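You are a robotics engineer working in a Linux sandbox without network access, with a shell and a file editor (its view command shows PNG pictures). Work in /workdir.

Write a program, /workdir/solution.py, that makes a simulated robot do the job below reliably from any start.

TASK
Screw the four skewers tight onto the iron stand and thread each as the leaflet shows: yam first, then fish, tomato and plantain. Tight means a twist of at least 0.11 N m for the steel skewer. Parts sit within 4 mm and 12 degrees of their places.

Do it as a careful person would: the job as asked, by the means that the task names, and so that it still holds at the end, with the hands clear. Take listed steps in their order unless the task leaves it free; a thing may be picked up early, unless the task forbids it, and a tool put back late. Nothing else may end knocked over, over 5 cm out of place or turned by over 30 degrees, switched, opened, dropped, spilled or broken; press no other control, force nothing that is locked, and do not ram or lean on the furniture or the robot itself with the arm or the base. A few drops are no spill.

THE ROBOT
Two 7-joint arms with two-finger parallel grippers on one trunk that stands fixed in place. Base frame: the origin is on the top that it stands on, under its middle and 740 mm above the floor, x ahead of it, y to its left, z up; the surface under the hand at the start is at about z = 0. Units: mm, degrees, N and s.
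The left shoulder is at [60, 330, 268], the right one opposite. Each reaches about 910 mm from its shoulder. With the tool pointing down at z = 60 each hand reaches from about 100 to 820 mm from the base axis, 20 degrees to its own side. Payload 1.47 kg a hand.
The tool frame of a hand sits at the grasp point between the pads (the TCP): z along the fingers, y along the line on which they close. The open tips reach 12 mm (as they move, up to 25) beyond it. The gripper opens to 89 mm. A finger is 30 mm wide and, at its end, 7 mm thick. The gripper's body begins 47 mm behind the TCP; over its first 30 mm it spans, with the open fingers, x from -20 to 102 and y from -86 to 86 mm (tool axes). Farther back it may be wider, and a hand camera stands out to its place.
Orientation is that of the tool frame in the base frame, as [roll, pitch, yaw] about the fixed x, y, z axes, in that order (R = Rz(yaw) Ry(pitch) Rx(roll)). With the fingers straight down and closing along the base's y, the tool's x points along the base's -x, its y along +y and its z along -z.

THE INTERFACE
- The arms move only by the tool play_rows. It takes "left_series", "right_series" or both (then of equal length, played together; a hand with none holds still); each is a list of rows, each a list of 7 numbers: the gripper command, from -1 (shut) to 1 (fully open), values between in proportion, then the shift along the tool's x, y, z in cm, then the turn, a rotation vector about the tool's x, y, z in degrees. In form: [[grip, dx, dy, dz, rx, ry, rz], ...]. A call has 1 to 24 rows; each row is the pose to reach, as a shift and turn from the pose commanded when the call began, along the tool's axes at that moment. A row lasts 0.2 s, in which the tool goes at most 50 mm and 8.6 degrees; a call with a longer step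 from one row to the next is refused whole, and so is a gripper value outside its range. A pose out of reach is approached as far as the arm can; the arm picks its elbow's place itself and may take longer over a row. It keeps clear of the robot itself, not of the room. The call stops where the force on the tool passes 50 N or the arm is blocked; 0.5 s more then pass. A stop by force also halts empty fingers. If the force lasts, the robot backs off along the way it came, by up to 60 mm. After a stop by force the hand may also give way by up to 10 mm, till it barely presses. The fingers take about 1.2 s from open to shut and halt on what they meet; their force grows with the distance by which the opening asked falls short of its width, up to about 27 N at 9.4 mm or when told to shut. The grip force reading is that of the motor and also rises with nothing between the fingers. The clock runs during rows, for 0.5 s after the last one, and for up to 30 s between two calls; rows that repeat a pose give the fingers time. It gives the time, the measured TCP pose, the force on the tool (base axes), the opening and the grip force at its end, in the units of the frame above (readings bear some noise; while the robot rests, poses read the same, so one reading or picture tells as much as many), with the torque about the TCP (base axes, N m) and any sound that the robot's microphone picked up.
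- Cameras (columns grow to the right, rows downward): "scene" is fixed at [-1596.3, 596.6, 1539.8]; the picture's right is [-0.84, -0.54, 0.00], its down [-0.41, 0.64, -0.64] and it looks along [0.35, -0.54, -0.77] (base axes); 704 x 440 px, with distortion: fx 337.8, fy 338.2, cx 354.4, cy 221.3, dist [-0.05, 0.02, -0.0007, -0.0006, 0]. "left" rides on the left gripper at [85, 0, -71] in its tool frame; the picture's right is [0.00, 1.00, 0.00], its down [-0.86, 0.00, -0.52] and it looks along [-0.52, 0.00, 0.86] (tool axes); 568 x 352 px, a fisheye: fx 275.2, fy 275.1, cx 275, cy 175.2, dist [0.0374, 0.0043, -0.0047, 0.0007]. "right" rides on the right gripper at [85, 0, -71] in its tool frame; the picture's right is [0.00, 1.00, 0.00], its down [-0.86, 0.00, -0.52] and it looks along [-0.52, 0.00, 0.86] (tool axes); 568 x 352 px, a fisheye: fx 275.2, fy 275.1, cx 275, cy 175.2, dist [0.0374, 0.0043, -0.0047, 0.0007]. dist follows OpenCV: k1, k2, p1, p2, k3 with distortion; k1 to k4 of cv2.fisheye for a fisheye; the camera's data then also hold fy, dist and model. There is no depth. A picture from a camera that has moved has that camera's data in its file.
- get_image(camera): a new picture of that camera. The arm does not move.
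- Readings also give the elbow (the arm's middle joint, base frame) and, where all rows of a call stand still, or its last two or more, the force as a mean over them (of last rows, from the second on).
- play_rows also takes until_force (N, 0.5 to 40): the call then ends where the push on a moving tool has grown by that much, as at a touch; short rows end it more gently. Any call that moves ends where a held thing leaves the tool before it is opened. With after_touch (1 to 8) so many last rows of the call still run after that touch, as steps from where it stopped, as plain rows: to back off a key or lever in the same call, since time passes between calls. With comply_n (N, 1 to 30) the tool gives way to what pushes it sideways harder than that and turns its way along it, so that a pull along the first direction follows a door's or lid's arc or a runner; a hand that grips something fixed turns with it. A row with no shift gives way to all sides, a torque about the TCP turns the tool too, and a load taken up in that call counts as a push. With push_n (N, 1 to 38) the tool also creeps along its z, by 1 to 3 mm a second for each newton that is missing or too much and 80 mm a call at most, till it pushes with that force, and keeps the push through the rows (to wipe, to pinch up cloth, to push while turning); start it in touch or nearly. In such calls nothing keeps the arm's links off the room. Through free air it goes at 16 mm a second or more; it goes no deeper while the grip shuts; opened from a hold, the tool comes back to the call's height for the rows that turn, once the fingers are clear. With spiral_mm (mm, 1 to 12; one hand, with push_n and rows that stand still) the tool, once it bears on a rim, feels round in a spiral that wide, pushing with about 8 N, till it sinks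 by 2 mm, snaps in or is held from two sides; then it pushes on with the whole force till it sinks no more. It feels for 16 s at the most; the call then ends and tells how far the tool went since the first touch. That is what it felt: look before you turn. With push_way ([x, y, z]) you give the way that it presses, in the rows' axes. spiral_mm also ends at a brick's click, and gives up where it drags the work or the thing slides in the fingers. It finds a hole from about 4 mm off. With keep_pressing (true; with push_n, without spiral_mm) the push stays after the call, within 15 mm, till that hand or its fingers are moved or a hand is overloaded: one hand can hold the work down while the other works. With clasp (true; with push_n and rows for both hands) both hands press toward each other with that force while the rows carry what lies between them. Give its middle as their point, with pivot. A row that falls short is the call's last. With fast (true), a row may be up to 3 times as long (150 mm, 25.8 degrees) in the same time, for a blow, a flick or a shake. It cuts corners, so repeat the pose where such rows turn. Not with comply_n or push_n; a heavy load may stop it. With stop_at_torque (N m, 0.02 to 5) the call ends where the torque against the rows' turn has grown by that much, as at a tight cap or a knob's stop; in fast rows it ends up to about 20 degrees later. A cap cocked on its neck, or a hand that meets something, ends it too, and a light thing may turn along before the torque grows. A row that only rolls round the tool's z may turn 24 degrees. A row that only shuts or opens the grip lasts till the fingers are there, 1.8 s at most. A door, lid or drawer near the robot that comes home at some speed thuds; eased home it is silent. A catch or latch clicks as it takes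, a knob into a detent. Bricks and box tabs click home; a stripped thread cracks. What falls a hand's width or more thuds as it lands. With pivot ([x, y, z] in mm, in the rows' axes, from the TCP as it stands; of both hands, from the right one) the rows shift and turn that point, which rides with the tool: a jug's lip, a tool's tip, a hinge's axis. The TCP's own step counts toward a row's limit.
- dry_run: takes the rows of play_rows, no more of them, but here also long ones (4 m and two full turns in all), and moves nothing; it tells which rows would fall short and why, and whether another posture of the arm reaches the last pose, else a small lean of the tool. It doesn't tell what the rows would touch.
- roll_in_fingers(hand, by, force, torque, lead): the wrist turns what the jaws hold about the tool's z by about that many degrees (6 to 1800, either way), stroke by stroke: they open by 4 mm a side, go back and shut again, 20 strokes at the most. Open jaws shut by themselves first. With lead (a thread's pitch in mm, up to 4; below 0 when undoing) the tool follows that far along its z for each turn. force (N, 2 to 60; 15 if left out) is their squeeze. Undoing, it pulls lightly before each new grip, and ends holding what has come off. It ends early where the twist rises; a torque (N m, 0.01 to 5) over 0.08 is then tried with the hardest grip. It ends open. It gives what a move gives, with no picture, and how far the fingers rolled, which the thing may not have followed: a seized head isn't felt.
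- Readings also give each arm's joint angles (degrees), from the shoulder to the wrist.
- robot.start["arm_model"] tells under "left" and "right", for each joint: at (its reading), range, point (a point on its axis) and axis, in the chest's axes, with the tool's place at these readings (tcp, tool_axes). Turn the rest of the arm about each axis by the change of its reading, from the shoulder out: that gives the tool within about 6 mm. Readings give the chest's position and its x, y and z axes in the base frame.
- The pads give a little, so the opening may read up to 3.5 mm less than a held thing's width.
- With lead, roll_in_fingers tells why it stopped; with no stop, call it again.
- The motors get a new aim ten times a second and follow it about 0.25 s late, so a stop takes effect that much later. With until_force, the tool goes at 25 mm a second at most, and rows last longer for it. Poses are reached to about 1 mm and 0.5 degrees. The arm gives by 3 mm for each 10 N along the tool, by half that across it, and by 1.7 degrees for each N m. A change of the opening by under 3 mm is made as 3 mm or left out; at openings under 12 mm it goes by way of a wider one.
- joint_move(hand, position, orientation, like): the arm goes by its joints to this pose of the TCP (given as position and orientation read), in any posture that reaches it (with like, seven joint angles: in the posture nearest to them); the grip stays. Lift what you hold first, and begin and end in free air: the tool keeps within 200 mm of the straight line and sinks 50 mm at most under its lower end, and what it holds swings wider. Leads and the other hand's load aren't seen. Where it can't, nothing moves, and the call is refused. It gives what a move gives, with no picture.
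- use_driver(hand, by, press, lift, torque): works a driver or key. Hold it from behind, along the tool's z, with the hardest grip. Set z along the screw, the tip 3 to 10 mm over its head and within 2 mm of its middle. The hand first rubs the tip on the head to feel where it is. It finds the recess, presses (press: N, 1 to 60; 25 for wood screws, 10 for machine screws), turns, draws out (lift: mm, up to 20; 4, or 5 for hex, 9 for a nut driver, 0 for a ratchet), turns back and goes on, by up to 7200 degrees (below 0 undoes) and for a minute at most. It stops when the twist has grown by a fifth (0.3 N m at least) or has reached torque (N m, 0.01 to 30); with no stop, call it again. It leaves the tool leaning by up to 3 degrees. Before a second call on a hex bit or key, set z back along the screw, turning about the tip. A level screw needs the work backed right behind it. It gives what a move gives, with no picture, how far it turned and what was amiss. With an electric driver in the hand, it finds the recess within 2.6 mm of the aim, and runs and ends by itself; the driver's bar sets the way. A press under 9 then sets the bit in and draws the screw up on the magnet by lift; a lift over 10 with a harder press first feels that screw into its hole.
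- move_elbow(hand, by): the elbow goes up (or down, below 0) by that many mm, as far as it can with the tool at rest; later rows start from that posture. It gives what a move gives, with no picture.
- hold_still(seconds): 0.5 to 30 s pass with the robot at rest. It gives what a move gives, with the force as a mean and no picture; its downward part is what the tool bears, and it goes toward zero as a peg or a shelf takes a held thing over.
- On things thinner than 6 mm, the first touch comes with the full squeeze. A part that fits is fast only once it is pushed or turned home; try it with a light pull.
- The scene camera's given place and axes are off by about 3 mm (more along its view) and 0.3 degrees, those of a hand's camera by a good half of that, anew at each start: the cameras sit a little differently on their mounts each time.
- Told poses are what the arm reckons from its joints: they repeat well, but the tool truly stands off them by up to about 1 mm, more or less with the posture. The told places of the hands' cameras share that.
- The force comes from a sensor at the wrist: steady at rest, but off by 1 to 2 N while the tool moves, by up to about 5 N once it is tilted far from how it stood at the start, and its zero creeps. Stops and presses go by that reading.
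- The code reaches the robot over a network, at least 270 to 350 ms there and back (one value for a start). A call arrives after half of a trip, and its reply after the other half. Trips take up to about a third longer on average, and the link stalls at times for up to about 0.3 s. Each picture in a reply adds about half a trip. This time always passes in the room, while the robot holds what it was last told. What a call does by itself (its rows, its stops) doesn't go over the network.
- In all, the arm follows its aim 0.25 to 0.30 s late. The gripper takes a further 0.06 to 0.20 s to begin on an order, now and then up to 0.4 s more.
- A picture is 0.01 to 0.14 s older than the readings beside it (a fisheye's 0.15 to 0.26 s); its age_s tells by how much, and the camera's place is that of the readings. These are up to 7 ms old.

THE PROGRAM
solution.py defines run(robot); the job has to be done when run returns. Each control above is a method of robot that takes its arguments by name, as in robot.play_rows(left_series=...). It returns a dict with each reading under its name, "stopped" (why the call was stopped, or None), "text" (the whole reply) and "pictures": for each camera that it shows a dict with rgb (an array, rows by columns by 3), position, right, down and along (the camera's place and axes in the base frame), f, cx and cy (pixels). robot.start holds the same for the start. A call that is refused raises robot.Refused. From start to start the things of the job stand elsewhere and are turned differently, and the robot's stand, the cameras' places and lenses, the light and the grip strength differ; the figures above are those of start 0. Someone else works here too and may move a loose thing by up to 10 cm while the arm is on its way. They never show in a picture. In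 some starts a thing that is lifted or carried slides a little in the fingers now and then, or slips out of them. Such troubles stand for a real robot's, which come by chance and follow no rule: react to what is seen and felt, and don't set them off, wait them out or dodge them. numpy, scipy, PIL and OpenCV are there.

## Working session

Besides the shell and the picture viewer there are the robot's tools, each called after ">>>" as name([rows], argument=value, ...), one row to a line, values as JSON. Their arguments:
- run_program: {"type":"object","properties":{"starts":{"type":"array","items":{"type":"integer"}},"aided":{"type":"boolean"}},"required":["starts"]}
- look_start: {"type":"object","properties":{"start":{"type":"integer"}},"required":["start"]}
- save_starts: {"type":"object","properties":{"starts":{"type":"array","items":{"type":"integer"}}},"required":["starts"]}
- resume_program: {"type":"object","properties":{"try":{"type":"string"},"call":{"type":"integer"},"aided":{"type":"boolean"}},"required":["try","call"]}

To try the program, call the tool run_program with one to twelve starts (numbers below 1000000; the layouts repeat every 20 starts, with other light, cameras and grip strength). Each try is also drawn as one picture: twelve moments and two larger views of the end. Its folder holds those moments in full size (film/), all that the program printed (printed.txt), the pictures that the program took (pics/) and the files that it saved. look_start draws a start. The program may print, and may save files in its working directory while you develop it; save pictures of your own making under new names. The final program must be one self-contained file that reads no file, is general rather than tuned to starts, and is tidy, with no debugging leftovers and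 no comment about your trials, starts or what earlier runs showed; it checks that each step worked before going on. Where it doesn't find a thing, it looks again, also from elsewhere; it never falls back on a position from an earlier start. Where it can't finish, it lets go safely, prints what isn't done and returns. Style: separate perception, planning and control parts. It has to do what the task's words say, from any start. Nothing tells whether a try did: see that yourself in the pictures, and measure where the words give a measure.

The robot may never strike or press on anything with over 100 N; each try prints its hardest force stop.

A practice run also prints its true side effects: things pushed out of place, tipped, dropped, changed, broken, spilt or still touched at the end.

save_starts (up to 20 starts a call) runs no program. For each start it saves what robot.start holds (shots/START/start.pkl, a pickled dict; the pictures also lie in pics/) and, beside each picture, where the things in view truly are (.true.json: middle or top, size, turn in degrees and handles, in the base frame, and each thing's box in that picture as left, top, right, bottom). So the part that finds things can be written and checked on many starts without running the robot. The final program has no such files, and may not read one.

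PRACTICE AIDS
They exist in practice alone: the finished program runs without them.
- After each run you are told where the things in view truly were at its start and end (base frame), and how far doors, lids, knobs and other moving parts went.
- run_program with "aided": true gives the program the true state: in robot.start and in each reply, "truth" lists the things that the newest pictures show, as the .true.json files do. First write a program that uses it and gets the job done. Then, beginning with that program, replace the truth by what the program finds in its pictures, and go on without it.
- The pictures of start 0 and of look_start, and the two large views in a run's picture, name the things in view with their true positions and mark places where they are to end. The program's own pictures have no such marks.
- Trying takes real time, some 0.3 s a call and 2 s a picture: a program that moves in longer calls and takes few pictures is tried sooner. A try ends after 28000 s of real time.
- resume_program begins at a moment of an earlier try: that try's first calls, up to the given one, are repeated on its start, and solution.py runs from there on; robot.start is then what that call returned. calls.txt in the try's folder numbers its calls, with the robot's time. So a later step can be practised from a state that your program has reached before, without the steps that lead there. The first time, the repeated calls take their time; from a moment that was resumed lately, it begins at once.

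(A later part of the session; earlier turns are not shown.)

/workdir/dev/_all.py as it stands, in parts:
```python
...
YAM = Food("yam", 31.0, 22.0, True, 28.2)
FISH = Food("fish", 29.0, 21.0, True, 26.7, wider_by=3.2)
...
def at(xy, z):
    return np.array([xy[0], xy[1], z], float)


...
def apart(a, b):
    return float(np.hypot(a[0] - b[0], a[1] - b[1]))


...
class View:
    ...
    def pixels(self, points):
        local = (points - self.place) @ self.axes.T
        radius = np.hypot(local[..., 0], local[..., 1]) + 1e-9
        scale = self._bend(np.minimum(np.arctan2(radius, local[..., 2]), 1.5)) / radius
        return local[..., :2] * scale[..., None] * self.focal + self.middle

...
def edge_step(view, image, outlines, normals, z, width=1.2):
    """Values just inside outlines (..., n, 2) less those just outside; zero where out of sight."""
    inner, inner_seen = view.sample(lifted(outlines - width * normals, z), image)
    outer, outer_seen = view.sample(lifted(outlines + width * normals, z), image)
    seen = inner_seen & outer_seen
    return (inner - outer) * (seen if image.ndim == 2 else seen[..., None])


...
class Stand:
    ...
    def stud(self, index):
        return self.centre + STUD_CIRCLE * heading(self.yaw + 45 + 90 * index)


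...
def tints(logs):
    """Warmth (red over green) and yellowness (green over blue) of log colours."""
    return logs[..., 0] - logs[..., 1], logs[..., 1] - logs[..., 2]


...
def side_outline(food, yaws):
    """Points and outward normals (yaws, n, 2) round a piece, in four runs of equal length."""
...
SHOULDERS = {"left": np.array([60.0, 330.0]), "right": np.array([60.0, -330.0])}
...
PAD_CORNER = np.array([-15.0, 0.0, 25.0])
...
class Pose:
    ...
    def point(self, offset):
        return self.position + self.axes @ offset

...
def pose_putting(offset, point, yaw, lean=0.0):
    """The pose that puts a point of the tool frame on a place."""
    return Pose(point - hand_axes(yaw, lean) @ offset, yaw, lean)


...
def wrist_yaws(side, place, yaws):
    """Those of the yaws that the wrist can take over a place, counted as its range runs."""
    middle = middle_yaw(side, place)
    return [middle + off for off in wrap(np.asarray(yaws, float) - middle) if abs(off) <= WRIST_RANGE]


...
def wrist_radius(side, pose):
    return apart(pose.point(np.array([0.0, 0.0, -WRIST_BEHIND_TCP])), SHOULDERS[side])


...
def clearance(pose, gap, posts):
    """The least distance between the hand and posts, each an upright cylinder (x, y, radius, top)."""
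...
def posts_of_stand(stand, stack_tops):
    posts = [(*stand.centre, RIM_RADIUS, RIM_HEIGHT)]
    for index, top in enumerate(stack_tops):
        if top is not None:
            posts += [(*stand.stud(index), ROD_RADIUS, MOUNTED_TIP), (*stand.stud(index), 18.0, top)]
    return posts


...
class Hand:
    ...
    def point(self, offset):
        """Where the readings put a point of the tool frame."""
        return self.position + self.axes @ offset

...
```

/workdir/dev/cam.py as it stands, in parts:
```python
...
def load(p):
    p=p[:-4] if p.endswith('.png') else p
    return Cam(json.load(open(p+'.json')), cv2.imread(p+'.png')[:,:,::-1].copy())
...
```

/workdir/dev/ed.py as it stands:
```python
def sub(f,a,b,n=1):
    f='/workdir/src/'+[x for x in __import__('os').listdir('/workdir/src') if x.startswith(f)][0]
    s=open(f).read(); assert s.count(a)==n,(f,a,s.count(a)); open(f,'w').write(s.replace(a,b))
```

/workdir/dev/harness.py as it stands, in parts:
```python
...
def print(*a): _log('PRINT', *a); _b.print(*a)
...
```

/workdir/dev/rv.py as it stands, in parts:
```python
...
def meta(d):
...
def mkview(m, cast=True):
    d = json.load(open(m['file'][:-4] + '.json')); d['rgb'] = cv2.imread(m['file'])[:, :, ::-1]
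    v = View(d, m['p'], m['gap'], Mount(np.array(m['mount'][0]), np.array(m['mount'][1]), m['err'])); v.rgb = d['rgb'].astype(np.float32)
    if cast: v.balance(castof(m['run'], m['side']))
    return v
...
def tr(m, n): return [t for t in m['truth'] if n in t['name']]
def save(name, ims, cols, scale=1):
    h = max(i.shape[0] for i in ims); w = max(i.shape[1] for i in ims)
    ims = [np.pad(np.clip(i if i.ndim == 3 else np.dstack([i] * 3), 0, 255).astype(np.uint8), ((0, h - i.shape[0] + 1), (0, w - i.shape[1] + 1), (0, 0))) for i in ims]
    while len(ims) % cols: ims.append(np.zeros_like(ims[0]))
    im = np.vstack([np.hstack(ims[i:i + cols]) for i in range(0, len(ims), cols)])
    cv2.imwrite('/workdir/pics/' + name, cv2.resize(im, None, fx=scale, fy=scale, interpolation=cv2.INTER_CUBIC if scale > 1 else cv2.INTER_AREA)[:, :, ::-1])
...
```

```bash
cd /workdir; grep -n "PRINT" runs/060_start1035/log.txt | head -3; n=$(grep -n "doesn't show on its skewer" runs/060_start1035/log.txt | head -1 | cut -d: -f1); sed -n "$((n-75)),$((n))p" runs/060_start1035/log.txt | cut -c1-230 | grep -v "step "; cat dev/rv.py
```

```text
163:1330.3 #737 PRINT Setback: the tomato doesn't show on its skewer.
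199:1597.7 #914 PRINT Setback: no loose tomato is in sight.
206:1665.0 #955 PRINT Setback: no loose tomato is in sight.
1036.9 #565 grip_piece (left, Grip(yam@[257.9  93.7]/3 q1.94 93 lean 0 open 45)) -> None pos [258.4  93.8  31.8] F [0.4 0.2 0.6] gap 30.4 sq 5.8 q [ 40  -5  11 162   2  23 -39]
1038.2 #567 hole_in_hand (left, yam@[257.9  93.7]/3 q1.94) -> [0.1 0.  5.9] pos [258.4  93.8  31.9] F [0.6 0.1 0.6] gap 30.4 sq 6.3 q [ 40  -5  11 162   2  23 -39]
1043.8 #570 slide_of_held ([0.1 0.  5.9]) -> (0.13, 0.97) 
1043.8 #570 stand_is_in_place (left, view) -> True 
1051.9 #573 lower_over_tip (left, [ 0.1  0.  28. ], 97.00) -> True pos [ 284.1 -158.9   97.2] F [ 0.3  0.2 -0.1] gap 30.4 sq 5.6 q [ 48  23  19 111 -10  48 -13]
1057.0 #577 shows_on_skewer (yam, [ 284.4 -158.9], 54.00) -> 1.00 
1057.0 #577 sits_on_skewer (left, 1, yam) -> True 
1062.2 #580 confirm (left, yam@[257.8 151.8]/0 q1.94) -> True 
1070.3 #584 grip_piece (left, Grip(yam@[257.8 151.8]/0 q1.94 90 lean 0 open 45)) -> None pos [258.1 151.8  31.6] F [0.3 0.3 0. ] gap 30.0 sq 5.6 q [ 38 -12   5 170   3  22 -50]
1071.7 #586 hole_in_hand (left, yam@[257.8 151.8]/0 q1.94) -> [0.  0.  5.6] pos [258.1 151.8  31.6] F [0.4 0.3 0. ] gap 30.0 sq 5.6 q [ 38 -12   5 170   3  22 -50]
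1077.6 #589 slide_of_held ([0.  0.  5.6]) -> (0.67, 0.97) 
1077.6 #589 stand_is_in_place (left, view) -> True 
1085.7 #592 lower_over_tip (left, [ 0.   0.  28.3], 97.00) -> True pos [ 362.2 -151.9   97.3] F [ 0.1  0.6 -0.2] gap 30.0 sq 5.2 q [ 45  28  15 102  -9  51 -22]
1090.7 #596 shows_on_skewer (yam, [ 361.9 -152.5], 54.00) -> 1.00 
1090.7 #596 sits_on_skewer (left, 0, yam) -> True 
1104.3 #602 sight_stand (right) -> None [ 326.2 -195. ] 4.75 err [ 0.2 -1. ] -0.2
1109.3 #605 confirm (right, fish@[ 421.5 -362.4]/0 q1.13) -> True 
1117.1 #609 grip_piece (right, Grip(fish@[ 421.5 -362.4]/0 q1.13 -90 lean 0 open 43)) -> None pos [ 421.1 -362.2   31.4] F [-0.2  0.   0.4] gap 28.3 sq 3.9 q [ 16   4 -21 151   4  25 -98]
1118.5 #611 hole_in_hand (right, fish@[ 421.5 -362.4]/0 q1.13) -> [-0.7  0.   6.4] pos [ 421.1 -362.2   31.4] F [-0.3  0.   0.3] gap 28.3 sq 4.0 q [ 16   4 -21 151   4  25 -98]
1123.5 #614 slide_of_held ([-0.7  0.   6.4]) -> (-0.59, 1.00) 
1123.5 #614 stand_is_in_place (right, view) -> True 
1132.5 #618 lower_over_tip (right, [-0.7  0.  27.4], 97.00) -> True pos [ 289.6 -236.5   97.3] F [-0.1 -0.5  0.2] gap 28.3 sq 4.0 q [ 24 -34  -2 171  -2  43 -72]
1137.7 #622 shows_on_skewer (fish, [ 290.7 -236.9], 75.00) -> 0.96 
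1137.7 #622 sits_on_skewer (right, 2, fish) -> True 
1142.4 #625 confirm (right, fish@[ 363.7 -362.9]/0 q1.12) -> True 
1150.3 #629 grip_piece (right, Grip(fish@[ 363.7 -362.9]/0 q1.12 -90 lean 0 open 43)) -> None pos [ 363.8 -362.6   31.1] F [-0.4  0.1  0.6] gap 28.3 sq 4.8 q [ 19  -6 -26 162  -6  23 -92]
1151.6 #631 hole_in_hand (right, fish@[ 363.7 -362.9]/0 q1.12) -> [-0.6  0.   6.1] pos [ 363.8 -362.6   31.1] F [-0.3  0.1  0.6] gap 28.3 sq 4.6 q [ 19  -6 -26 162  -6  23 -92]
1156.3 #634 slide_of_held ([-0.6  0.   6.1]) -> (-0.30, 0.99) 
1156.3 #634 stand_is_in_place (right, view) -> True 
1167.5 #639 lower_over_tip (right, [-0.6  0.  27.1], 97.00) -> True pos [ 368.3 -230.3   97.5] F [-0.3  0.   0.2] gap 28.3 sq 5.0 q [ 26 -15  -8 157  -3  38 -74]
1172.4 #643 shows_on_skewer (fish, [ 368.2 -230.5], 75.00) -> 0.81 
1172.4 #643 sits_on_skewer (right, 3, fish) -> True 
1177.3 #646 confirm (right, fish@[ 305.3 -362.5]/0 q1.16) -> True 
1186.7 #651 grip_piece (right, Grip(fish@[ 305.3 -362.5]/0 q1.16 -90 lean 0 open 43)) -> None pos [ 305.8 -362.3   31.3] F [-0.1  0.1  0.5] gap 28.3 sq 4.3 q [ 13 -18 -27 173 -19  24 -85]
1188.0 #653 hole_in_hand (right, fish@[ 305.3 -362.5]/0 q1.16) -> [-0.9 -0.   6.3] pos [ 305.8 -362.3   31.3] F [-0.1  0.   0.6] gap 28.3 sq 4.6 q [ 13 -18 -27 173 -19  24 -85]
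1193.3 #656 slide_of_held ([-0.9 -0.   6.3]) -> (-0.68, 0.99) 
1193.3 #656 stand_is_in_place (right, view) -> True 
1206.3 #663 lower_over_tip (right, [-0.9  0.  27.3], 97.00) -> True pos [ 284.4 -158.8   97.3] F [-0.3  0.   0. ] gap 28.3 sq 4.5 q [ 32 -25   6 164   4  40 -61]
1211.5 #667 shows_on_skewer (fish, [ 284.2 -159.4], 75.00) -> 0.94 
1211.5 #667 sits_on_skewer (right, 1, fish) -> True 
1217.4 #670 confirm (right, fish@[ 246.9 -362.6]/0 q1.27) -> True 
1224.8 #674 grip_piece (right, Grip(fish@[ 246.9 -362.6]/0 q1.27 -180 lean -12 open 43)) -> None pos [ 250.5 -363.1   33.2] F [-0.3  0.4  0.1] gap 31.2 sq 5.2 q [ -8 -21  -1 174  -3  39  -6]
1234.9 #679 set_down (right, Pose([ 309.4 -363.1   33.6] -180 -12)) -> None pos [ 308.5 -362.8  191.8] F [-0.4  0.2 -0.1] gap 44.8 sq 0.1 q [ -6 -32   0 151  -1  73  -6]
1234.9 #679 move_aside (right, Grip(fish@[ 246.9 -362.6]/0 q1.27 -180 lean -12 open 43)) -> None 
1240.2 #682 confirm (right, fish@[ 305.6 -363.3]/0 q1.12) -> True 
1247.9 #686 grip_piece (right, Grip(fish@[ 305.6 -363.3]/0 q1.12 -90 lean 0 open 43)) -> None pos [ 305.4 -363.1   31.1] F [-0.1  0.1  0.4] gap 28.3 sq 4.8 q [ 14 -18 -29 173 -21  24 -84]
1249.3 #688 hole_in_hand (right, fish@[ 305.6 -363.3]/0 q1.12) -> [-0.7  0.   6.1] pos [ 305.4 -363.1   31.1] F [-0.1  0.1  0.4] gap 28.3 sq 4.7 q [ 14 -18 -29 173 -21  24 -84]
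1254.7 #691 slide_of_held ([-0.7  0.   6.1]) -> (-0.49, 0.97) 
1254.7 #691 stand_is_in_place (right, view) -> True 
1262.7 #694 lower_over_tip (right, [-0.7  0.  27.1], 97.00) -> True pos [ 362.  -152.7   97.7] F [-0.5  0.1  0.1] gap 28.3 sq 4.1 q [ 32 -10  -1 152   0  38 -64]
1267.9 #698 shows_on_skewer (fish, [ 361.7 -153. ], 75.00) -> 0.88 
1267.9 #698 sits_on_skewer (right, 0, fish) -> True 
1275.6 #702 sight_stand (right) -> None [ 325.9 -195.1] 4.75 err [-0.1 -1.1] -0.2
1281.1 #705 confirm (right, tomato@[ 421.6 -431.2]/0 q1.96 floor 0.0) -> True 
1289.1 #709 grip_piece (right, Grip(tomato@[ 421.6 -431.2]/0 q1.96 floor 0.0 -90 lean 0 open 43)) -> None pos [ 421.  -430.8   29.4] F [-0.4  0.   0.3] gap 27.9 sq 4.9 q [  14    7  -29  149    9   25 -112]
1290.4 #711 hole_in_hand (right, tomato@[ 421.6 -431.2]/0 q1.96 floor 0.0) -> [-4.3 -0.   4.4] pos [ 421.  -430.8   29.4] F [-0.4  0.1  0.4] gap 27.9 sq 5.1 q [  14    7  -29  149    9   25 -112]
1295.7 #714 slide_of_held ([-4.3 -0.   4.4]) -> (-0.61, 1.00) 
1295.7 #714 stand_is_in_place (right, view) -> False 
1303.4 #718 sight_stand (right) -> None [ 326.9 -194.6] 4.25 err [ 0.9 -0.6] -0.8
1323.5 #732 lower_over_tip (right, [-4.3  0.  29.4], 105.89) -> True pos [ 290.3 -231.3  142.6] F [-0.4 -0.2  0. ] gap 27.9 sq 4.7 q [ 27 -40  -4 166  -3  54 -69]
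1326.5 #735 shows_on_skewer (tomato, [ 291.  -236.3], 100.00) -> 0.00 
1330.3 #737 shows_on_skewer (tomato, [ 291.  -236.3], 100.00) -> 0.00 
1330.3 #737 sits_on_skewer (right, 2, tomato) -> False 
1330.3 #737 PRINT Setback: the tomato doesn't show on its skewer.
"""views of runs made with the harness"""
import sys, os, glob, json, numpy as np, cv2, functools
sys.path.insert(0, '/workdir/dev')
src = ''.join(open(f).read() for f in sorted(glob.glob('/workdir/src/p*.py')))
open('/workdir/dev/_all.py', 'w').write(src)
from _all import *
np.set_printoptions(suppress=True, precision=2, linewidth=200, legacy='1.25')
@functools.cache
def meta(d):
    if not d.startswith('/'): d = glob.glob('/workdir/runs/' + d)[-1]
    M = json.load(open(d + '/meta.json'))
    F = sorted([f for f in glob.glob(d + '/pics/*.png') if not os.path.basename(f).startswith('000')], key=lambda f: int(os.path.basename(f).split('_')[0]))
    F = F[-len(M):] if len(F) > len(M) else F
    for m, f in zip(M, F):
        m['file'] = f; m['run'] = d; m['p'] = np.array(m['p']); m['R'] = np.array(m['R'])
        m['err'] = np.array([k for k in M if k['side'] == m['side']][-1]['mount'][2])
    return M[:len(F)]
@functools.cache
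def castof(run, side):
    V = [mkview(m, False) for m in meta(run) if m['side'] == side and m.get('tag') == 'calibrate'][:4]
    c = locate_stand(V[2], V[2].tcp[:2], 25.) if len(V) > 2 else None
    return np.zeros(3, np.float32) if c is None else colour_cast(V, c)
def mkview(m, cast=True):
    d = json.load(open(m['file'][:-4] + '.json')); d['rgb'] = cv2.imread(m['file'])[:, :, ::-1]
    v = View(d, m['p'], m['gap'], Mount(np.array(m['mount'][0]), np.array(m['mount'][1]), m['err'])); v.rgb = d['rgb'].astype(np.float32)
    if cast: v.balance(castof(m['run'], m['side']))
    return v
def atcall(d, n): return min(meta(d), key=lambda m: abs(m['n'] - n))
def tr(m, n): return [t for t in m['truth'] if n in t['name']]
def save(name, ims, cols, scale=1):
    h = max(i.shape[0] for i in ims); w = max(i.shape[1] for i in ims)
    ims = [np.pad(np.clip(i if i.ndim == 3 else np.dstack([i] * 3), 0, 255).astype(np.uint8), ((0, h - i.shape[0] + 1), (0, w - i.shape[1] + 1), (0, 0))) for i in ims]
    while len(ims) % cols: ims.append(np.zeros_like(ims[0]))
    im = np.vstack([np.hstack(ims[i:i + cols]) for i in range(0, len(ims), cols)])
    cv2.imwrite('/workdir/pics/' + name, cv2.resize(im, None, fx=scale, fy=scale, interpolation=cv2.INTER_CUBIC if scale > 1 else cv2.INTER_AREA)[:, :, ::-1])
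if __name__ == '__main__':
    ims = []
    for a in sys.argv[1:]:
        d, ns = a.split(':')
        for n in ns.split(','): m = atcall(d, int(n)); print(m['file'], m['tag'], m['p']); ims.append(cv2.imread(m['file'])[:, :, ::-1])
    save('a.png', ims, 2 if len(ims) < 5 else 3)
```

```bash
cd /workdir; grep -n "first_look\|survey" runs/060_start1035/log.txt | head -5 | cut -c1-1000; grep -l "floor 0.0" runs/0[3-6]*/log.txt | head -20; cat > /tmp/y.py <<'EOF'
import sys; sys.path.insert(0,'/workdir/dev')
import json,glob,numpy as np
def wrap(d,p): return (d+p/2)%p-p/2
first={'yam':[], 'fish':[]}; chg={'yam':[], 'fish':[]}; sk=[]
for d in sorted(glob.glob('/workdir/runs/0[456]*_start*')):
    try: M=json.load(open(d+'/meta.json'))
    except: continue
    H={}; sy=None
    for m in M:
        for t in m['truth']:
            if 'stand' in t['name']: sy=t['yaw']; c=np.array(t['centre'][:2])
        for t in m['truth']:
            n=t['name'].split()[0]
            if sy is None: continue
            if n in first and abs(t['centre'][2]-{'yam':43,'fish':65}[n])<2.5 and np.hypot(*(t['centre'][:2]-c))<70:
                k=int(round((np.degrees(np.arctan2(*(t['centre'][:2]-c)[::-1]))-sy-45)/90))%4
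                H.setdefault((n,k),[]).append(wrap(t['yaw']-sy,90))
            if n=='steel' and abs(t['centre'][2]-78)<1 and m['tag']=='sits_on_skewer':
                k=int(round((np.degrees(np.arctan2(*(t['centre'][:2]-c)[::-1]))-sy-45)/90))%4
                H.setdefault((n,k),[]).append(wrap(t['yaw']-sy,360))
    for (n,k),v in H.items():
        if n=='steel': sk.append(wrap(v[-1],90)); continue
        first[n].append(v[0]); chg[n].append(v[-1]-v[0])
for n in first:
    f=np.array(first[n]); c=np.array(chg[n]); print(n,len(f),'mean %.1f sd %.1f'%(f.mean(),f.std()),'>6 %.3f >8 %.3f >12 %.3f'%tuple(np.mean(abs(f)>x) for x in (6,8,12)),'| change sd %.1f >2 %.3f >4 %.3f max %.1f'%(c.std(),np.mean(abs(c)>2),np.mean(abs(c)>4),abs(c).max()), 'end>12 %.3f'%np.mean(abs(f+c)>12))
print('skewer',np.percentile(sk,[0,5,25,50,75,95,100]))
EOF
python3 /tmp/y.py
```

```text
3: 122.6 #63 survey (right) -> None 18: (fish@[ 246.8 -363.3]/0 q0.99, fish@[ 305.2 -362. ]/3 q1.39, fish@[ 363.3 -362. ]/12 q1.24, fish@[ 421.3 -362.4]/0 q1.11, plantain@[322.4  36. ]/0 q1.89, plantain@[322.6  94.1]/0 q1.97, plantain@[322.7 152.1]/0 q1.91, plantain@[338.  -31.3]/0 q1.96, sk@[386.1 -22.8] q0.92, sk@[386.2 151.6] q0.91, sk@[386.4  93.6] q0.91, sk@[386.5  35.6] q0.90, tomato@[ 246.7 -428.2]/0 q1.85, tomato@[ 305.3 -428.5]/0 q1.77, yam@[258.4  36. ]/0 q1.92, yam@[258.5 152.3]/0 q1.92, yam@[258.6  94.3]/3 q1.96, yam@[258.6 -22. ]/3 q1.94)
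4: 148.1 #78 survey (left) -> None 18: (fish@[ 246.8 -363.3]/0 q0.99, fish@[ 305.2 -362. ]/3 q1.39, fish@[ 363.3 -362. ]/12 q1.24, fish@[ 421.3 -362.4]/0 q1.11, plantain@[322.5  36.2]/0 q1.96, plantain@[322.9  93.9]/0 q1.97, plantain@[322.9 151.4]/0 q1.94, plantain@[338.8 -31.3]/0 q1.96, sk@[385.8 151.2] q0.93, sk@[386.4  93.5] q0.96, sk@[386.9  35.2] q0.96, sk@[387.2 -22.1] q0.99, tomato@[ 246.7 -428.2]/0 q1.85, tomato@[ 305.3 -428.5]/0 q1.77, yam@[258.6 151.6]/-3 q1.95, yam@[258.8  36. ]/0 q1.97, yam@[258.8  94.1]/3 q1.96, yam@[258.8 -21.6]/-3 q1.97)
5: 148.1 #78 first_look () -> None 18: (fish@[ 246.8 -363.3]/0 q0.99, fish@[ 305.2 -362. ]/3 q1.39, fish@[ 363.3 -362. ]/12 q1.24, fish@[ 421.3 -362.4]/0 q1.11, plantain@[322.5  36.2]/0 q1.96, plantain@[322.9  93.9]/0 q1.97, plantain@[322.9 151.4]/0 q1.94, plantain@[338.8 -31.3]/0 q1.96, sk@[385.8 151.2] q0.93, sk@[386.4  93.5] q0.96, sk@[386.9  35.2] q0.96, sk@[387.2 -22.1] q0.99, tomato@[ 246.7 -428.2]/0 q1.85, tomato@[ 305.3 -428.5]/0 q1.77, yam@[258.6 151.6]/-3 q1.95, yam@[258.8  36. ]/0 q1.97, yam@[258.8  94.1]/3 q1.96, yam@[258.8 -21.6]/-3 q1.97)
164:1339.9 #743 survey (right) -> None 5: (plantain@[322.5  36.2]/0 q1.96, plantain@[322.9  93.9]/0 q1.97, plantain@[322.9 151.4]/0 q1.94, plantain@[338.8 -31.3]/0 q1.96, tomato@[ 305.  -429.6]/0 q1.71)
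165:1349.9 #748 survey (left) -> None 5: (plantain@[322.2  36.5]/0 q1.90, plantain@[322.2 152.4]/0 q1.91, plantain@[322.3  94.2]/0 q1.96, plantain@[338.1 -30.7]/0 q1.96, tomato@[ 305.  -429.6]/0 q1.71)
runs/058_start1035/log.txt
runs/059_start1035/log.txt
runs/060_start1035/log.txt
yam 184 mean 2.0 sd 8.6 >6 0.293 >8 0.234 >12 0.120 | change sd 4.0 >2 0.065 >4 0.054 max 26.0 end>12 0.076
fish 178 mean -0.1 sd 9.2 >6 0.202 >8 0.180 >12 0.140 | change sd 2.9 >2 0.051 >4 0.039 max 21.0 end>12 0.090
skewer [-5.  -4.4 -2.   7.   7.   7.8  8. ]
```

```bash
cd /workdir; cat > /tmp/z.py <<'EOF'
import glob,re,collections
n=0;odd=[]
for f in sorted(glob.glob('/workdir/runs/0[2-6]*_start*/log.txt')):
    for l in open(f):
        m=re.search(r'lower_over_tip \((\w+), \[(.*?)\], ([\d.]+)\) -> (\w+) pos \[(.*?)\]',l)
        if m:
            n+=1; z=float(m[5].split()[2])
            if m[4]!='True' or z>float(m[3])+3: odd.append((f.split('/')[3],l[:150].strip()))
print(n,len(odd))
for o in odd[-25:]: print(*o)
EOF
python3 /tmp/z.py; sed -i 's/0\[456\]\*_start/0[456][089]_start/' /tmp/y.py; python3 /tmp/y.py; ls runs | cut -c1-3 | uniq -c | tail -25 | tr '\n' ' '
```

```text
1331 50
049_start528 990.4 #532 lower_over_tip (right, [-1.   0.  26.6], 103.10) -> True pos [ 264.  -221.9  145.1] F [ 0.3 -1.5  0.9] gap 28.1 sq 4.6 q [ 25 -47   3 169
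049_start531 1251.5 #702 lower_over_tip (right, [-0.1  0.  28. ], 104.50) -> True pos [ 397.7 -154.7  142.7] F [-0.2 -2.4  0.8] gap 28.1 sq 4.5 q [ 34 -10  -7 143
049_start538 952.5 #508 lower_over_tip (right, [-0.6  0.  28.2], 104.73) -> True pos [ 275.5 -216.2  142.9] F [-0.9 -0.7  0.5] gap 27.9 sq 5.1 q [ 33 -43  -5 167
049_start539 970.0 #505 lower_over_tip (right, [-2.2  0.  27. ], 103.54) -> True pos [ 340.5 -240.4  147.5] F [ 0.  -0.2 -0.3] gap 28.1 sq 6.0 q [ 14 -29   4 158
058_start1022 1250.1 #707 lower_over_tip (left, [ 0.   0.  25.4], 126.90) -> True pos [ 270.8 -227.8  144.7] F [ 0.4  0.9 -0.9] gap 31.1 sq 6.2 q [ 69  29   0  92
058_start1022 1323.5 #758 lower_over_tip (left, [-1.  0. 29.], 130.51) -> False pos [ 267.  -152.1  151.7] F [ 0.2  1.9 -0.7] gap 31.6 sq 5.9 q [ 62  15   5 111  -2
058_start1113 1117.2 #586 lower_over_tip (left, [-0.8  0.  27.9], 129.40) -> False pos [ 329.1 -242.   150. ] F [-1.7  0.6  0.7] gap 31.6 sq 4.5 q [ 62  36   4  80
058_start1113 1135.6 #600 lower_over_tip (left, [-0.8  0.  27.9], 129.40) -> False pos [ 331.6 -244.   159.2] F [-3.2 -0.3  1.1] gap 31.6 sq 4.0 q [ 61  36   5  78
058_start1113 1224.0 #658 lower_over_tip (left, [-0.6  0.  26.5], 128.00) -> False pos [ 318.2 -164.2  148.5] F [-1.6  1.2  0.9] gap 31.9 sq 5.3 q [ 54  21   9 103
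058_start1113 1243.0 #672 lower_over_tip (left, [-0.6  0.  26.5], 128.00) -> True pos [ 319.2 -165.5  148.1] F [-2.4 -0.7  0.9] gap 31.6 sq 5.0 q [ 54  22  10 103
059_start1035 2217.7 #1288 lower_over_tip (right, [-1.3  0.  26.9], 103.40) -> True pos [ 367.7 -229.7  143.8] F [ 0.2 -0.3  0.1] gap 27.9 sq 4.1 q [ 13 -22   5 153
059_start1035 2260.5 #1317 lower_over_tip (right, [-0.8  0.  25.8], 102.30) -> True pos [ 284.  -159.9  145. ] F [ 0.3 -0.3  0.2] gap 28.3 sq 4.5 q [ 21 -34  17 160
059_start1150 1082.1 #591 lower_over_tip (left, [-0.7  0.  28. ], 129.50) -> False pos [ 250.9 -215.8  155.8] F [-1.5  0.1 -0.3] gap 31.1 sq 4.1 q [ 64  24   8  97
059_start1150 1102.5 #607 lower_over_tip (left, [-0.7  0.  28. ], 129.50) -> False pos [ 253.9 -214.8  155.2] F [-0.1  0.4  0.1] gap 31.1 sq 3.8 q [ 63  25   9  97
059_start1150 1194.5 #670 lower_over_tip (left, [-0.5  0.  26.2], 127.70) -> False pos [ 242.8 -137.5  158. ] F [0.3 0.  0.5] gap 31.5 sq 4.4 q [ 53  11  16 116  -4
060_start1035 1323.5 #732 lower_over_tip (right, [-4.3  0.  29.4], 105.89) -> True pos [ 290.3 -231.3  142.6] F [-0.4 -0.2  0. ] gap 27.9 sq 4.7 q [ 27 -40  -4 166
060_start1035 1392.4 #775 lower_over_tip (right, [-0.6  0.  26.5], 103.00) -> False pos [ 290.9 -236.3  151.4] F [-0.7  0.2 -0.1] gap 27.9 sq 3.7 q [ 27 -42  -5 165
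060_start1035 1410.6 #789 lower_over_tip (right, [-0.6  0.  26.5], 103.00) -> False pos [ 291.9 -235.3  156.3] F [-0.5  0.   0. ] gap 27.6 sq 3.6 q [ 27 -42  -5 164
060_start1035 1506.3 #852 lower_over_tip (right, [-0.9  0.  26.4], 102.90) -> False pos [ 284.7 -158.5  155.5] F [-1.1 -1.4 -0.3] gap 27.9 sq 5.1 q [ 31 -33   6 159
060_start1035 1524.4 #866 lower_over_tip (right, [-0.9  0.  26.4], 102.90) -> False pos [ 286.9 -157.4  158.6] F [-1.3  1.9  0.3] gap 27.6 sq 4.5 q [ 31 -33   6 159
060_start1035 1543.6 #880 lower_over_tip (right, [-0.9  0.  26.4], 102.90) -> True pos [ 283.1 -157.   139.1] F [ 2.1 -0.2 -0.1] gap 27.6 sq 3.3 q [ 32 -32   6 161
060_start551 1059.6 #565 lower_over_tip (left, [-0.8  0.  25.8], 127.30) -> False pos [ 330.6 -240.1  153.3] F [-0.4 -0.6  0.4] gap 31.6 sq 4.6 q [ 60  36   6  80
060_start551 1079.1 #580 lower_over_tip (left, [-0.8  0.  25.8], 127.30) -> True pos [ 330.5 -241.6  147. ] F [-0.4 -0.7  0.3] gap 31.3 sq 3.6 q [ 60  36   7  80
060_start554 1018.8 #559 lower_over_tip (right, [-1.8  0.  28.1], 104.62) -> True pos [ 402.7 -154.3  122.3] F [ 0.   0.  -0.2] gap 27.9 sq 5.1 q [ 21  -7   6 144
060_start555 1135.8 #624 lower_over_tip (left, [-1.6  0.  27.4], 128.95) -> True pos [ 291.3 -237.7  147.7] F [0.  0.8 0.4] gap 31.7 sq 5.2 q [ 79  32 -14  87   8
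yam 156 mean 1.7 sd 4.1 >6 0.167 >8 0.103 >12 0.013 | change sd 0.5 >2 0.006 >4 0.000 max 3.0 end>12 0.013
fish 150 mean 0.2 sd 3.4 >6 0.053 >8 0.027 >12 0.013 | change sd 0.3 >2 0.000 >4 0.000 max 1.0 end>12 0.013
skewer [-2.   -0.65  4.75  7.    7.25  7.85  8.  ]
      1 028       2 029       1 030       1 031       2 032       1 033       1 034       2 035      12 036       1 037       1 038       6 039       2 040       1 041       1 042       1 043       1 044       1 045       4 046       3 047       1 048      12 049      12 058       4 059      12 060 
```

```bash
cd /workdir; ls start0 start0/pics shots/1000 shots/1000/pics; python3 - <<'EOF'
import json,glob
f=glob.glob('/workdir/shots/1000/pics/*scene*.true.json')[0]
d=json.load(open(f)); 
print(type(d)); 
L=d if isinstance(d,list) else d.get('things',d)
for t in L[:5]: print(t)
print([t['name'] for t in L])
EOF
```

```text
shots/1000:
pics
start.pkl

shots/1000/pics:
000_left.json
000_left.png
000_left.true.json
000_right.json
000_right.png
000_right.true.json
000_scene.json
000_scene.png
000_scene.true.json

start0:
pics

start0/pics:
000_left.json
000_left.png
000_right.json
000_right.png
000_scene.json
000_scene.png
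<class 'dict'>
{'name': 'iron skewer stand', 'centre': [247.0, -154.0, 13.0], 'size': [184.0, 181.0, 26.0], 'yaw': -84.0, 'tilt': 0, 'foot_top_z': [0.0, 26.0], 'box': [178, 160, 206, 180]}
{'name': 'yam chunk', 'centre': [209.0, 202.0, 15.0], 'size': [31.0, 31.0, 22.0], 'yaw': -90.0, 'tilt': 0, 'foot_top_z': [4.0, 26.0], 'box': [145, 200, 152, 206]}
{'name': 'fish chunk', 'centre': [198.0, -312.0, 15.0], 'size': [32.0, 29.0, 21.0], 'yaw': -90.0, 'tilt': 0, 'foot_top_z': [4.0, 25.0], 'box': [213, 158, 218, 163]}
{'name': 'cherry tomato', 'centre': [198.0, -378.0, 17.0], 'size': [30.0, 30.0, 25.0], 'yaw': -90.0, 'tilt': 0, 'foot_top_z': [4.0, 29.0]}
{'name': 'plantain chunk', 'centre': [273.0, 202.0, 14.0], 'size': [33.0, 33.0, 20.0], 'yaw': -90.0, 'tilt': 0, 'foot_top_z': [4.0, 24.0], 'box': [140, 196, 147, 201]}
['iron skewer stand', 'yam chunk', 'fish chunk', 'cherry tomato', 'plantain chunk', 'yam chunk', 'fish chunk', 'cherry tomato', 'plantain chunk', 'yam chunk', 'fish chunk', 'cherry tomato', 'plantain chunk', 'yam chunk', 'fish chunk', 'cherry tomato']
```

View /workdir/runs/060_start556/film.png

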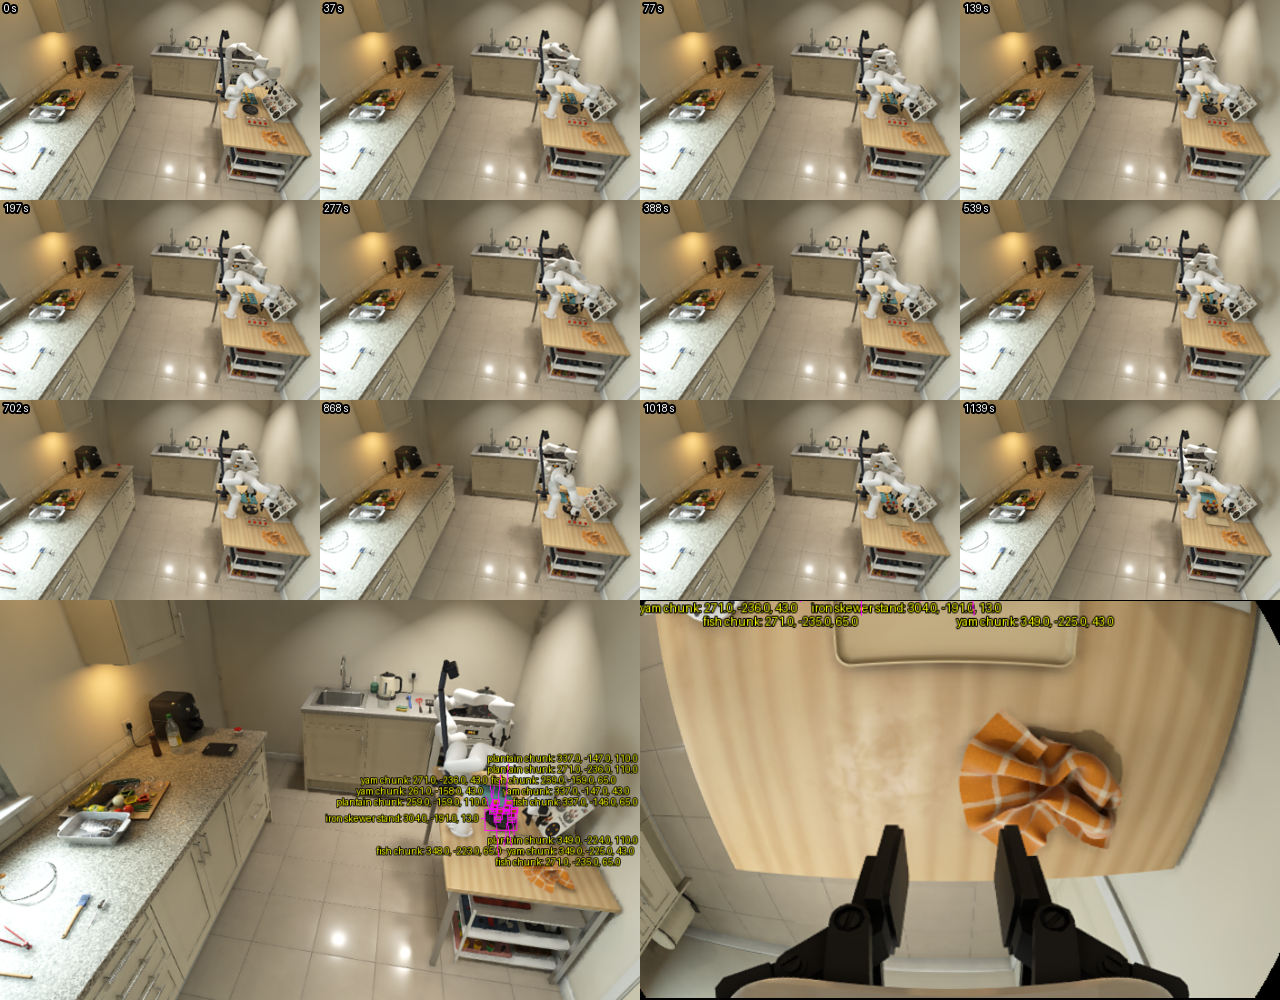

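```bash
cd /workdir; cp -r src dev/src_060; cat > /tmp/e.py <<'EOF'
from ed import sub
sub('p6', "self.trays[side] = cv2.convexHull(np.float32(places)) if places else None", "self.trays[side] = cv2.boxPoints(cv2.minAreaRect(np.float32(places))) if places else None")
EOF
cd dev; PYTHONPATH=. python3 /tmp/e.py; cat > t47.py <<'EOF'
"""turn of square pieces on their skewers"""
from rv import *
import pickle
D=[]
for d in sorted(glob.glob('/workdir/runs/0[456][089]_start*')):
    try: M=meta(d)
    except Exception: continue
    for m in M:
        if m['tag']!='sits_on_skewer': continue
        st=tr(m,'stand')
        ps=[t for t in m['truth'] if 'steel' not in t['name'] and 'stand' not in t['name'] and apart(t['centre'],m['p'])<8 and t['centre'][2]>38]
        if not ps or not st: continue
        t=max(ps,key=lambda t:t['centre'][2])
        n=t['name'].split()[0]
        if n not in('yam','fish'): continue
        if (n=='yam')!=(m['side']=='left') or abs(m['gap']-{'yam':40,'fish':38}[n])>0.9: continue
        D.append((m,n,np.array(t['centre']),t['yaw'],st[0]['yaw']))
print(len(D))
V=[(mkview(m),n,c,y,sy,m['run'][-14:],m['n']) for m,n,c,y,sy in D[::1]]
ims=[]
for v,n,c,y,sy,r,k in sorted(V,key=lambda e:-abs(wrap(e[3]-e[4],90)))[:24]:
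    p=v.pixels(c).astype(int); im=cv2.resize(v.rgb[max(p[1]-40,0):p[1]+40,p[0]-40:p[0]+40],None,fx=2.5,fy=2.5,interpolation=cv2.INTER_CUBIC)
    cv2.putText(im,'%.0f'%wrap(y-sy,90),(3,15),0,0.5,(0,255,0)); ims.append(im)
save('a.png',ims,6)
pickle.dump(D,open('/tmp/sq.pkl','wb'))
EOF
python3 t47.py
```

```text
309
```

View /workdir/pics/a.png

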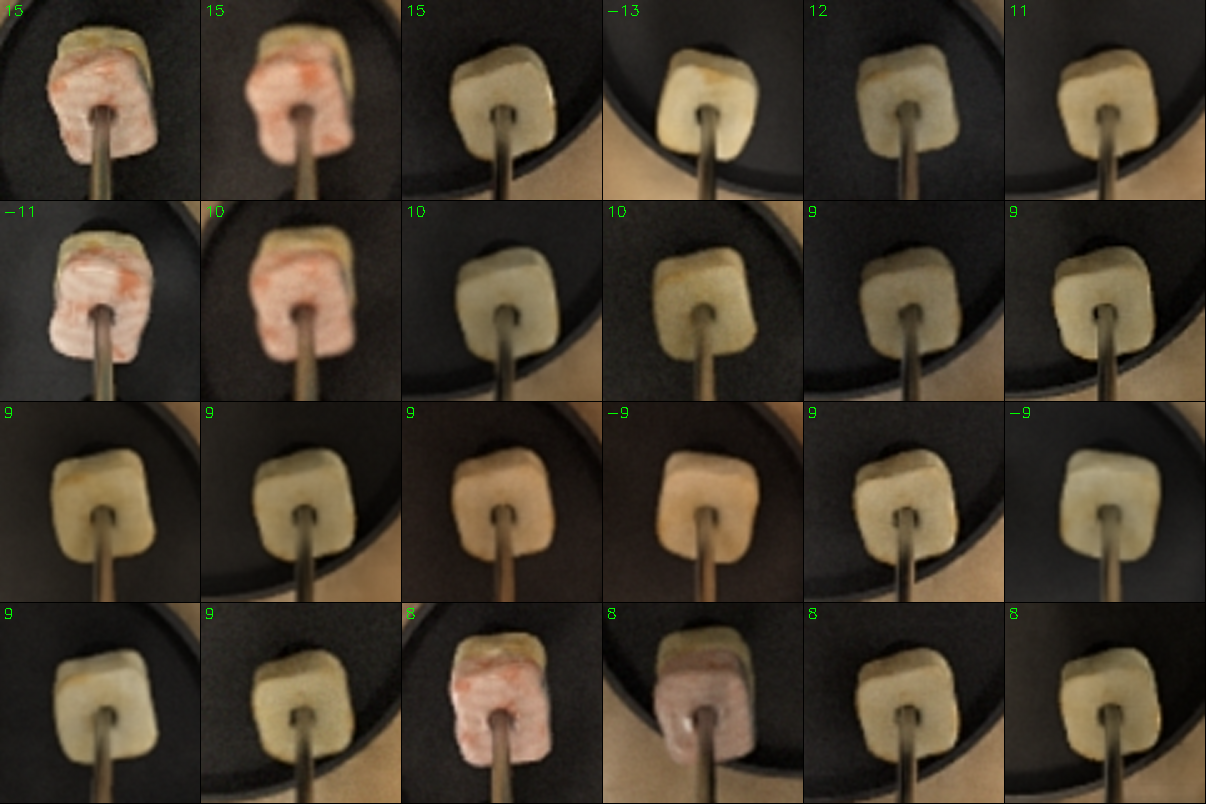

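```bash
cd /workdir/dev; cat > t48.py <<'EOF'
from rv import *
import pickle
D=pickle.load(open('/tmp/sq.pkl','rb'))
def fitA(view, food, centre, floor):
    yaws = np.arange(-45.0, 45.0, 1.0)
    points, normals = side_outline(food, yaws)
    facing = np.sum(normals * (view.place[:2] - centre - points), -1)
    z = floor + np.where(facing > 0, 3.0, food.height - 3)
    steps = np.stack([edge_step(view, view.logs, centre + points + slack * normals, normals, z, 1.5) for slack in (-1.5, -0.5, 0.5, 1.5)])
    if food is FISH:
        warmth, yellowness = tints(steps); strength = np.tanh((warmth - yellowness) / 0.15)
    else: strength = np.tanh(np.linalg.norm(steps, axis=-1) / 0.45)
    scores = strength.reshape(4, len(yaws), 4, -1).mean(3).max(0).mean(1)
    scores = ndimage.gaussian_filter1d(scores, 6.0, mode="wrap")
    return yaws[np.argmax(scores)]
def fitB(view, food, centre, floor, w=0.8, img='grey'):
    yaws = np.arange(-45.0, 45.0, 1.0)
    points, normals = side_outline(food, yaws)
    facing = np.sum(normals * (view.place[:2] - centre - points), -1)
    z = floor + np.where(facing > 0, 3.0, food.height - 3)
    sl=np.arange(-3,3.1,0.5)
    im=view.grey if img=='grey' else view.red
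    steps = np.stack([edge_step(view, im, centre + points + slack * normals, normals, z, w) for slack in sl])
    scores = steps.reshape(len(sl), len(yaws), 4, -1).mean(3).max(0)
    if food is FISH: scores=scores*(facing.reshape(len(yaws),4,-1).mean(2)<30)
    scores = ndimage.gaussian_filter1d(scores.sum(1), 2.0, mode="wrap")
    return yaws[np.argmax(scores)]
R={}
for m,n,c,y,sy in D:
    v=mkview(m); food={'yam':YAM,'fish':FISH}[n]; floor={'yam':32,'fish':54}[n]
    for k,f in (('A',fitA),('B',fitB),('Bred',functools.partial(fitB,img='red')),('B1.3',functools.partial(fitB,w=1.3))):
        R.setdefault((n,k),[]).append(wrap(f(v,food,m['p'][:2],floor)-y,90))
for k,e in R.items(): e=np.array(e); print(k,len(e),'mean %.1f sd %.1f'%(e.mean(),e.std()),np.percentile(e,[0,2,50,98,100]))
EOF
python3 t48.py
```

```text
('yam', 'A') 157 mean 1.6 sd 2.7 [-4.   -2.88  1.    8.   13.  ]
('yam', 'B') 157 mean 0.9 sd 1.8 [-2. -1.  0.  5.  6.]
('yam', 'Bred') 157 mean 0.9 sd 1.8 [-2. -2.  0.  5.  5.]
('yam', 'B1.3') 157 mean 0.8 sd 1.7 [-2.   -1.88  0.    4.88  5.  ]
('fish', 'A') 152 mean 1.9 sd 9.4 [-30.   -16.96   3.5   20.94  26.  ]
('fish', 'B') 152 mean -0.6 sd 2.8 [-10.  -5.  -1.   5.   6.]
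('fish', 'Bred') 152 mean -1.1 sd 2.7 [-11.  -6.  -1.   4.   6.]
('fish', 'B1.3') 152 mean -0.8 sd 2.2 [-8. -5. -1.  3.  5.]
```

```bash
cd /workdir/dev; cat > t49.py <<'EOF'
from rv import *
L=[]
for s in range(1000,1020):
    d=json.load(open('/workdir/shots/%d/pics/000_scene.true.json'%s)); T=d if isinstance(d,list) else d['things']
    t=[t for t in T if 'stand' in t['name']]
    if t: L.append(Stand(np.array(t[0]['centre'][:2]),wrap(t[0]['yaw'],90)))
print(len(L))
for lean,off,dz in ((-16,(-10,0,16),4),(-20,(-7,0,16),4),(-30,(0,0,16),0),(45,PAD_CORNER,-9)):
  for food,top in ((YAM,54),(FISH,75)):
    o=''; bad=0; rooms=[]
    for st in L:
        for i in range(4):
            posts=posts_of_stand(st,[top]*4); posts=[p for p in posts if not(apart(p,st.stud(i))<1 and p[2]>10)]
            c=''
            for side in SHOULDERS:
                for yaw in wrist_yaws(side,st.stud(i),st.yaw+np.arange(0,360,90)):
                    P=[pose_putting(np.array(off,float),at(st.stud(i),top-11+dz),yaw+d,lean) for d in (-14,0,14)]
                    w=P[1].point(np.array([0,0,-247.]))
                    room=min(clearance(p,42.,posts) for p in P)
                    if room>1.5 and 215<wrist_radius(side,P[1])<650 and w[0]>150: c+=side[0]; rooms.append(room)
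            o+=(c or '-')+(',' if i<3 else ' '); bad+=not c
    print(lean,food.name,'bad',bad,'room',np.percentile(rooms,[0,50]),'\n   ',o)
EOF
python3 t49.py
```

```text
20
-16 yam bad 0 room [1.97 1.97] 
    llrr,r,l,llrr llrr,llrr,lr,rr llrr,llr,l,rr llrr,llrr,llr,llrr llrr,llrr,l,rr llrr,lr,lr,rr llrr,llr,l,rr llrr,llrr,l,rr llrr,llrr,l,rr llrr,r,l,llrr llrr,lrr,l,lrr llrr,llrr,lr,rr llrr,lr,l,lrr llrr,lrr,lr,rr llrr,llrr,lr,rr llrr,lrr,lr,rr llrr,lr,lr,rr llrr,llrr,lr,rr llrr,llrr,lr,rr llrr,llrr,l,rr 
-16 fish bad 0 room [1.97 1.97] 
    llrr,r,l,llrr llrr,llrr,lr,rr llrr,llr,l,rr llrr,llrr,llr,llrr llrr,llrr,l,rr llrr,lr,lr,rr llrr,llr,l,rr llrr,llrr,l,rr llrr,llrr,l,rr llrr,r,l,llrr llrr,lrr,l,lrr llrr,llrr,lr,rr llrr,lr,l,lrr llrr,lrr,lr,rr llrr,llrr,lr,rr llrr,lrr,lr,rr llrr,lr,lr,rr llrr,llrr,lr,rr llrr,llrr,lr,rr llrr,llrr,l,rr 
-20 yam bad 1 room [1.97 1.97] 
    llrr,r,l,lrr llrr,llrr,lr,rr llrr,llr,l,rr llrr,llrr,ll,llrr llrr,llrr,l,rr llrr,lr,lr,rr llrr,llr,l,rr llrr,lr,-,r llrr,llrr,l,rr llrr,r,l,llrr llrr,r,l,lrr llrr,llrr,lr,rr llrr,lr,l,lrr llrr,lrr,lr,rr lrr,llrr,lr,rr llrr,lr,lr,rr llrr,lr,lr,rr llrr,llrr,lr,rr llrr,llrr,l,rr llrr,llrr,l,rr 
-20 fish bad 1 room [1.97 1.97] 
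    llrr,r,l,lrr llrr,llrr,lr,rr llrr,llr,l,rr llrr,llrr,ll,llrr llrr,llrr,l,rr llrr,lr,lr,rr llrr,llr,l,rr llrr,lr,-,r llrr,llrr,l,rr llrr,r,l,llrr llrr,r,l,lrr llrr,llrr,lr,rr llrr,lr,l,lrr llrr,lrr,lr,rr lrr,llrr,lr,rr llrr,lr,lr,rr llrr,lr,lr,rr llrr,llrr,lr,rr llrr,llrr,l,rr llrr,llrr,l,rr 
-30 yam bad 10 room [1.98 1.98] 
    llrr,r,-,lrr lrr,llrr,lr,rr llrr,lr,r,rr llrr,lr,-,lrr llrr,lr,-,rr llrr,r,lr,rr llrr,lr,-,rr llrr,lr,-,r lrr,lr,-,rr llrr,r,l,llrr llrr,r,-,rr lrr,llr,lr,rr llrr,lr,-,rr lrr,lr,lr,rr lrr,llrr,lr,rr llrr,lr,lr,rr llrr,r,r,rr lrr,llr,lr,rr llrr,lr,-,rr lrr,lr,-,rr 
-30 fish bad 10 room [1.98 1.98] 
    llrr,r,-,lrr lrr,llrr,lr,rr llrr,lr,r,rr llrr,lr,-,lrr llrr,lr,-,rr llrr,r,lr,rr llrr,lr,-,rr llrr,lr,-,r lrr,lr,-,rr llrr,r,l,llrr llrr,r,-,rr lrr,llr,lr,rr llrr,lr,-,rr lrr,lr,lr,rr lrr,llrr,lr,rr llrr,lr,lr,rr llrr,r,r,rr lrr,llr,lr,rr llrr,lr,-,rr lrr,lr,-,rr 
45 yam bad 9 room [1.99 1.99] 
    llrr,lr,-,lrr lrr,lr,r,rr lrr,lr,r,r llrr,lr,-,rr lrr,lr,-,rr lrr,lr,r,r lrr,lr,r,r lrr,lr,-,r lrr,lr,-,rr llrr,lr,-,lrr llrr,lr,-,rr lrr,lr,r,r llrr,lr,-,rr lr,lr,r,r lrr,lr,r,rr lrr,lr,r,r llrr,lr,r,r lrr,lr,r,r lrr,lr,r,rr lrr,lr,-,rr 
45 fish bad 9 room [1.99 1.99] 
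    llrr,lr,-,lrr lrr,lr,r,rr lrr,lr,r,r llrr,lr,-,rr lrr,lr,-,rr lrr,lr,r,r lrr,lr,r,r lrr,lr,-,r lrr,lr,-,rr llrr,lr,-,lrr llrr,lr,-,rr lrr,lr,r,r llrr,lr,-,rr lr,lr,r,r lrr,lr,r,rr lrr,lr,r,r llrr,lr,r,r lrr,lr,r,r lrr,lr,r,rr lrr,lr,-,rr 
```

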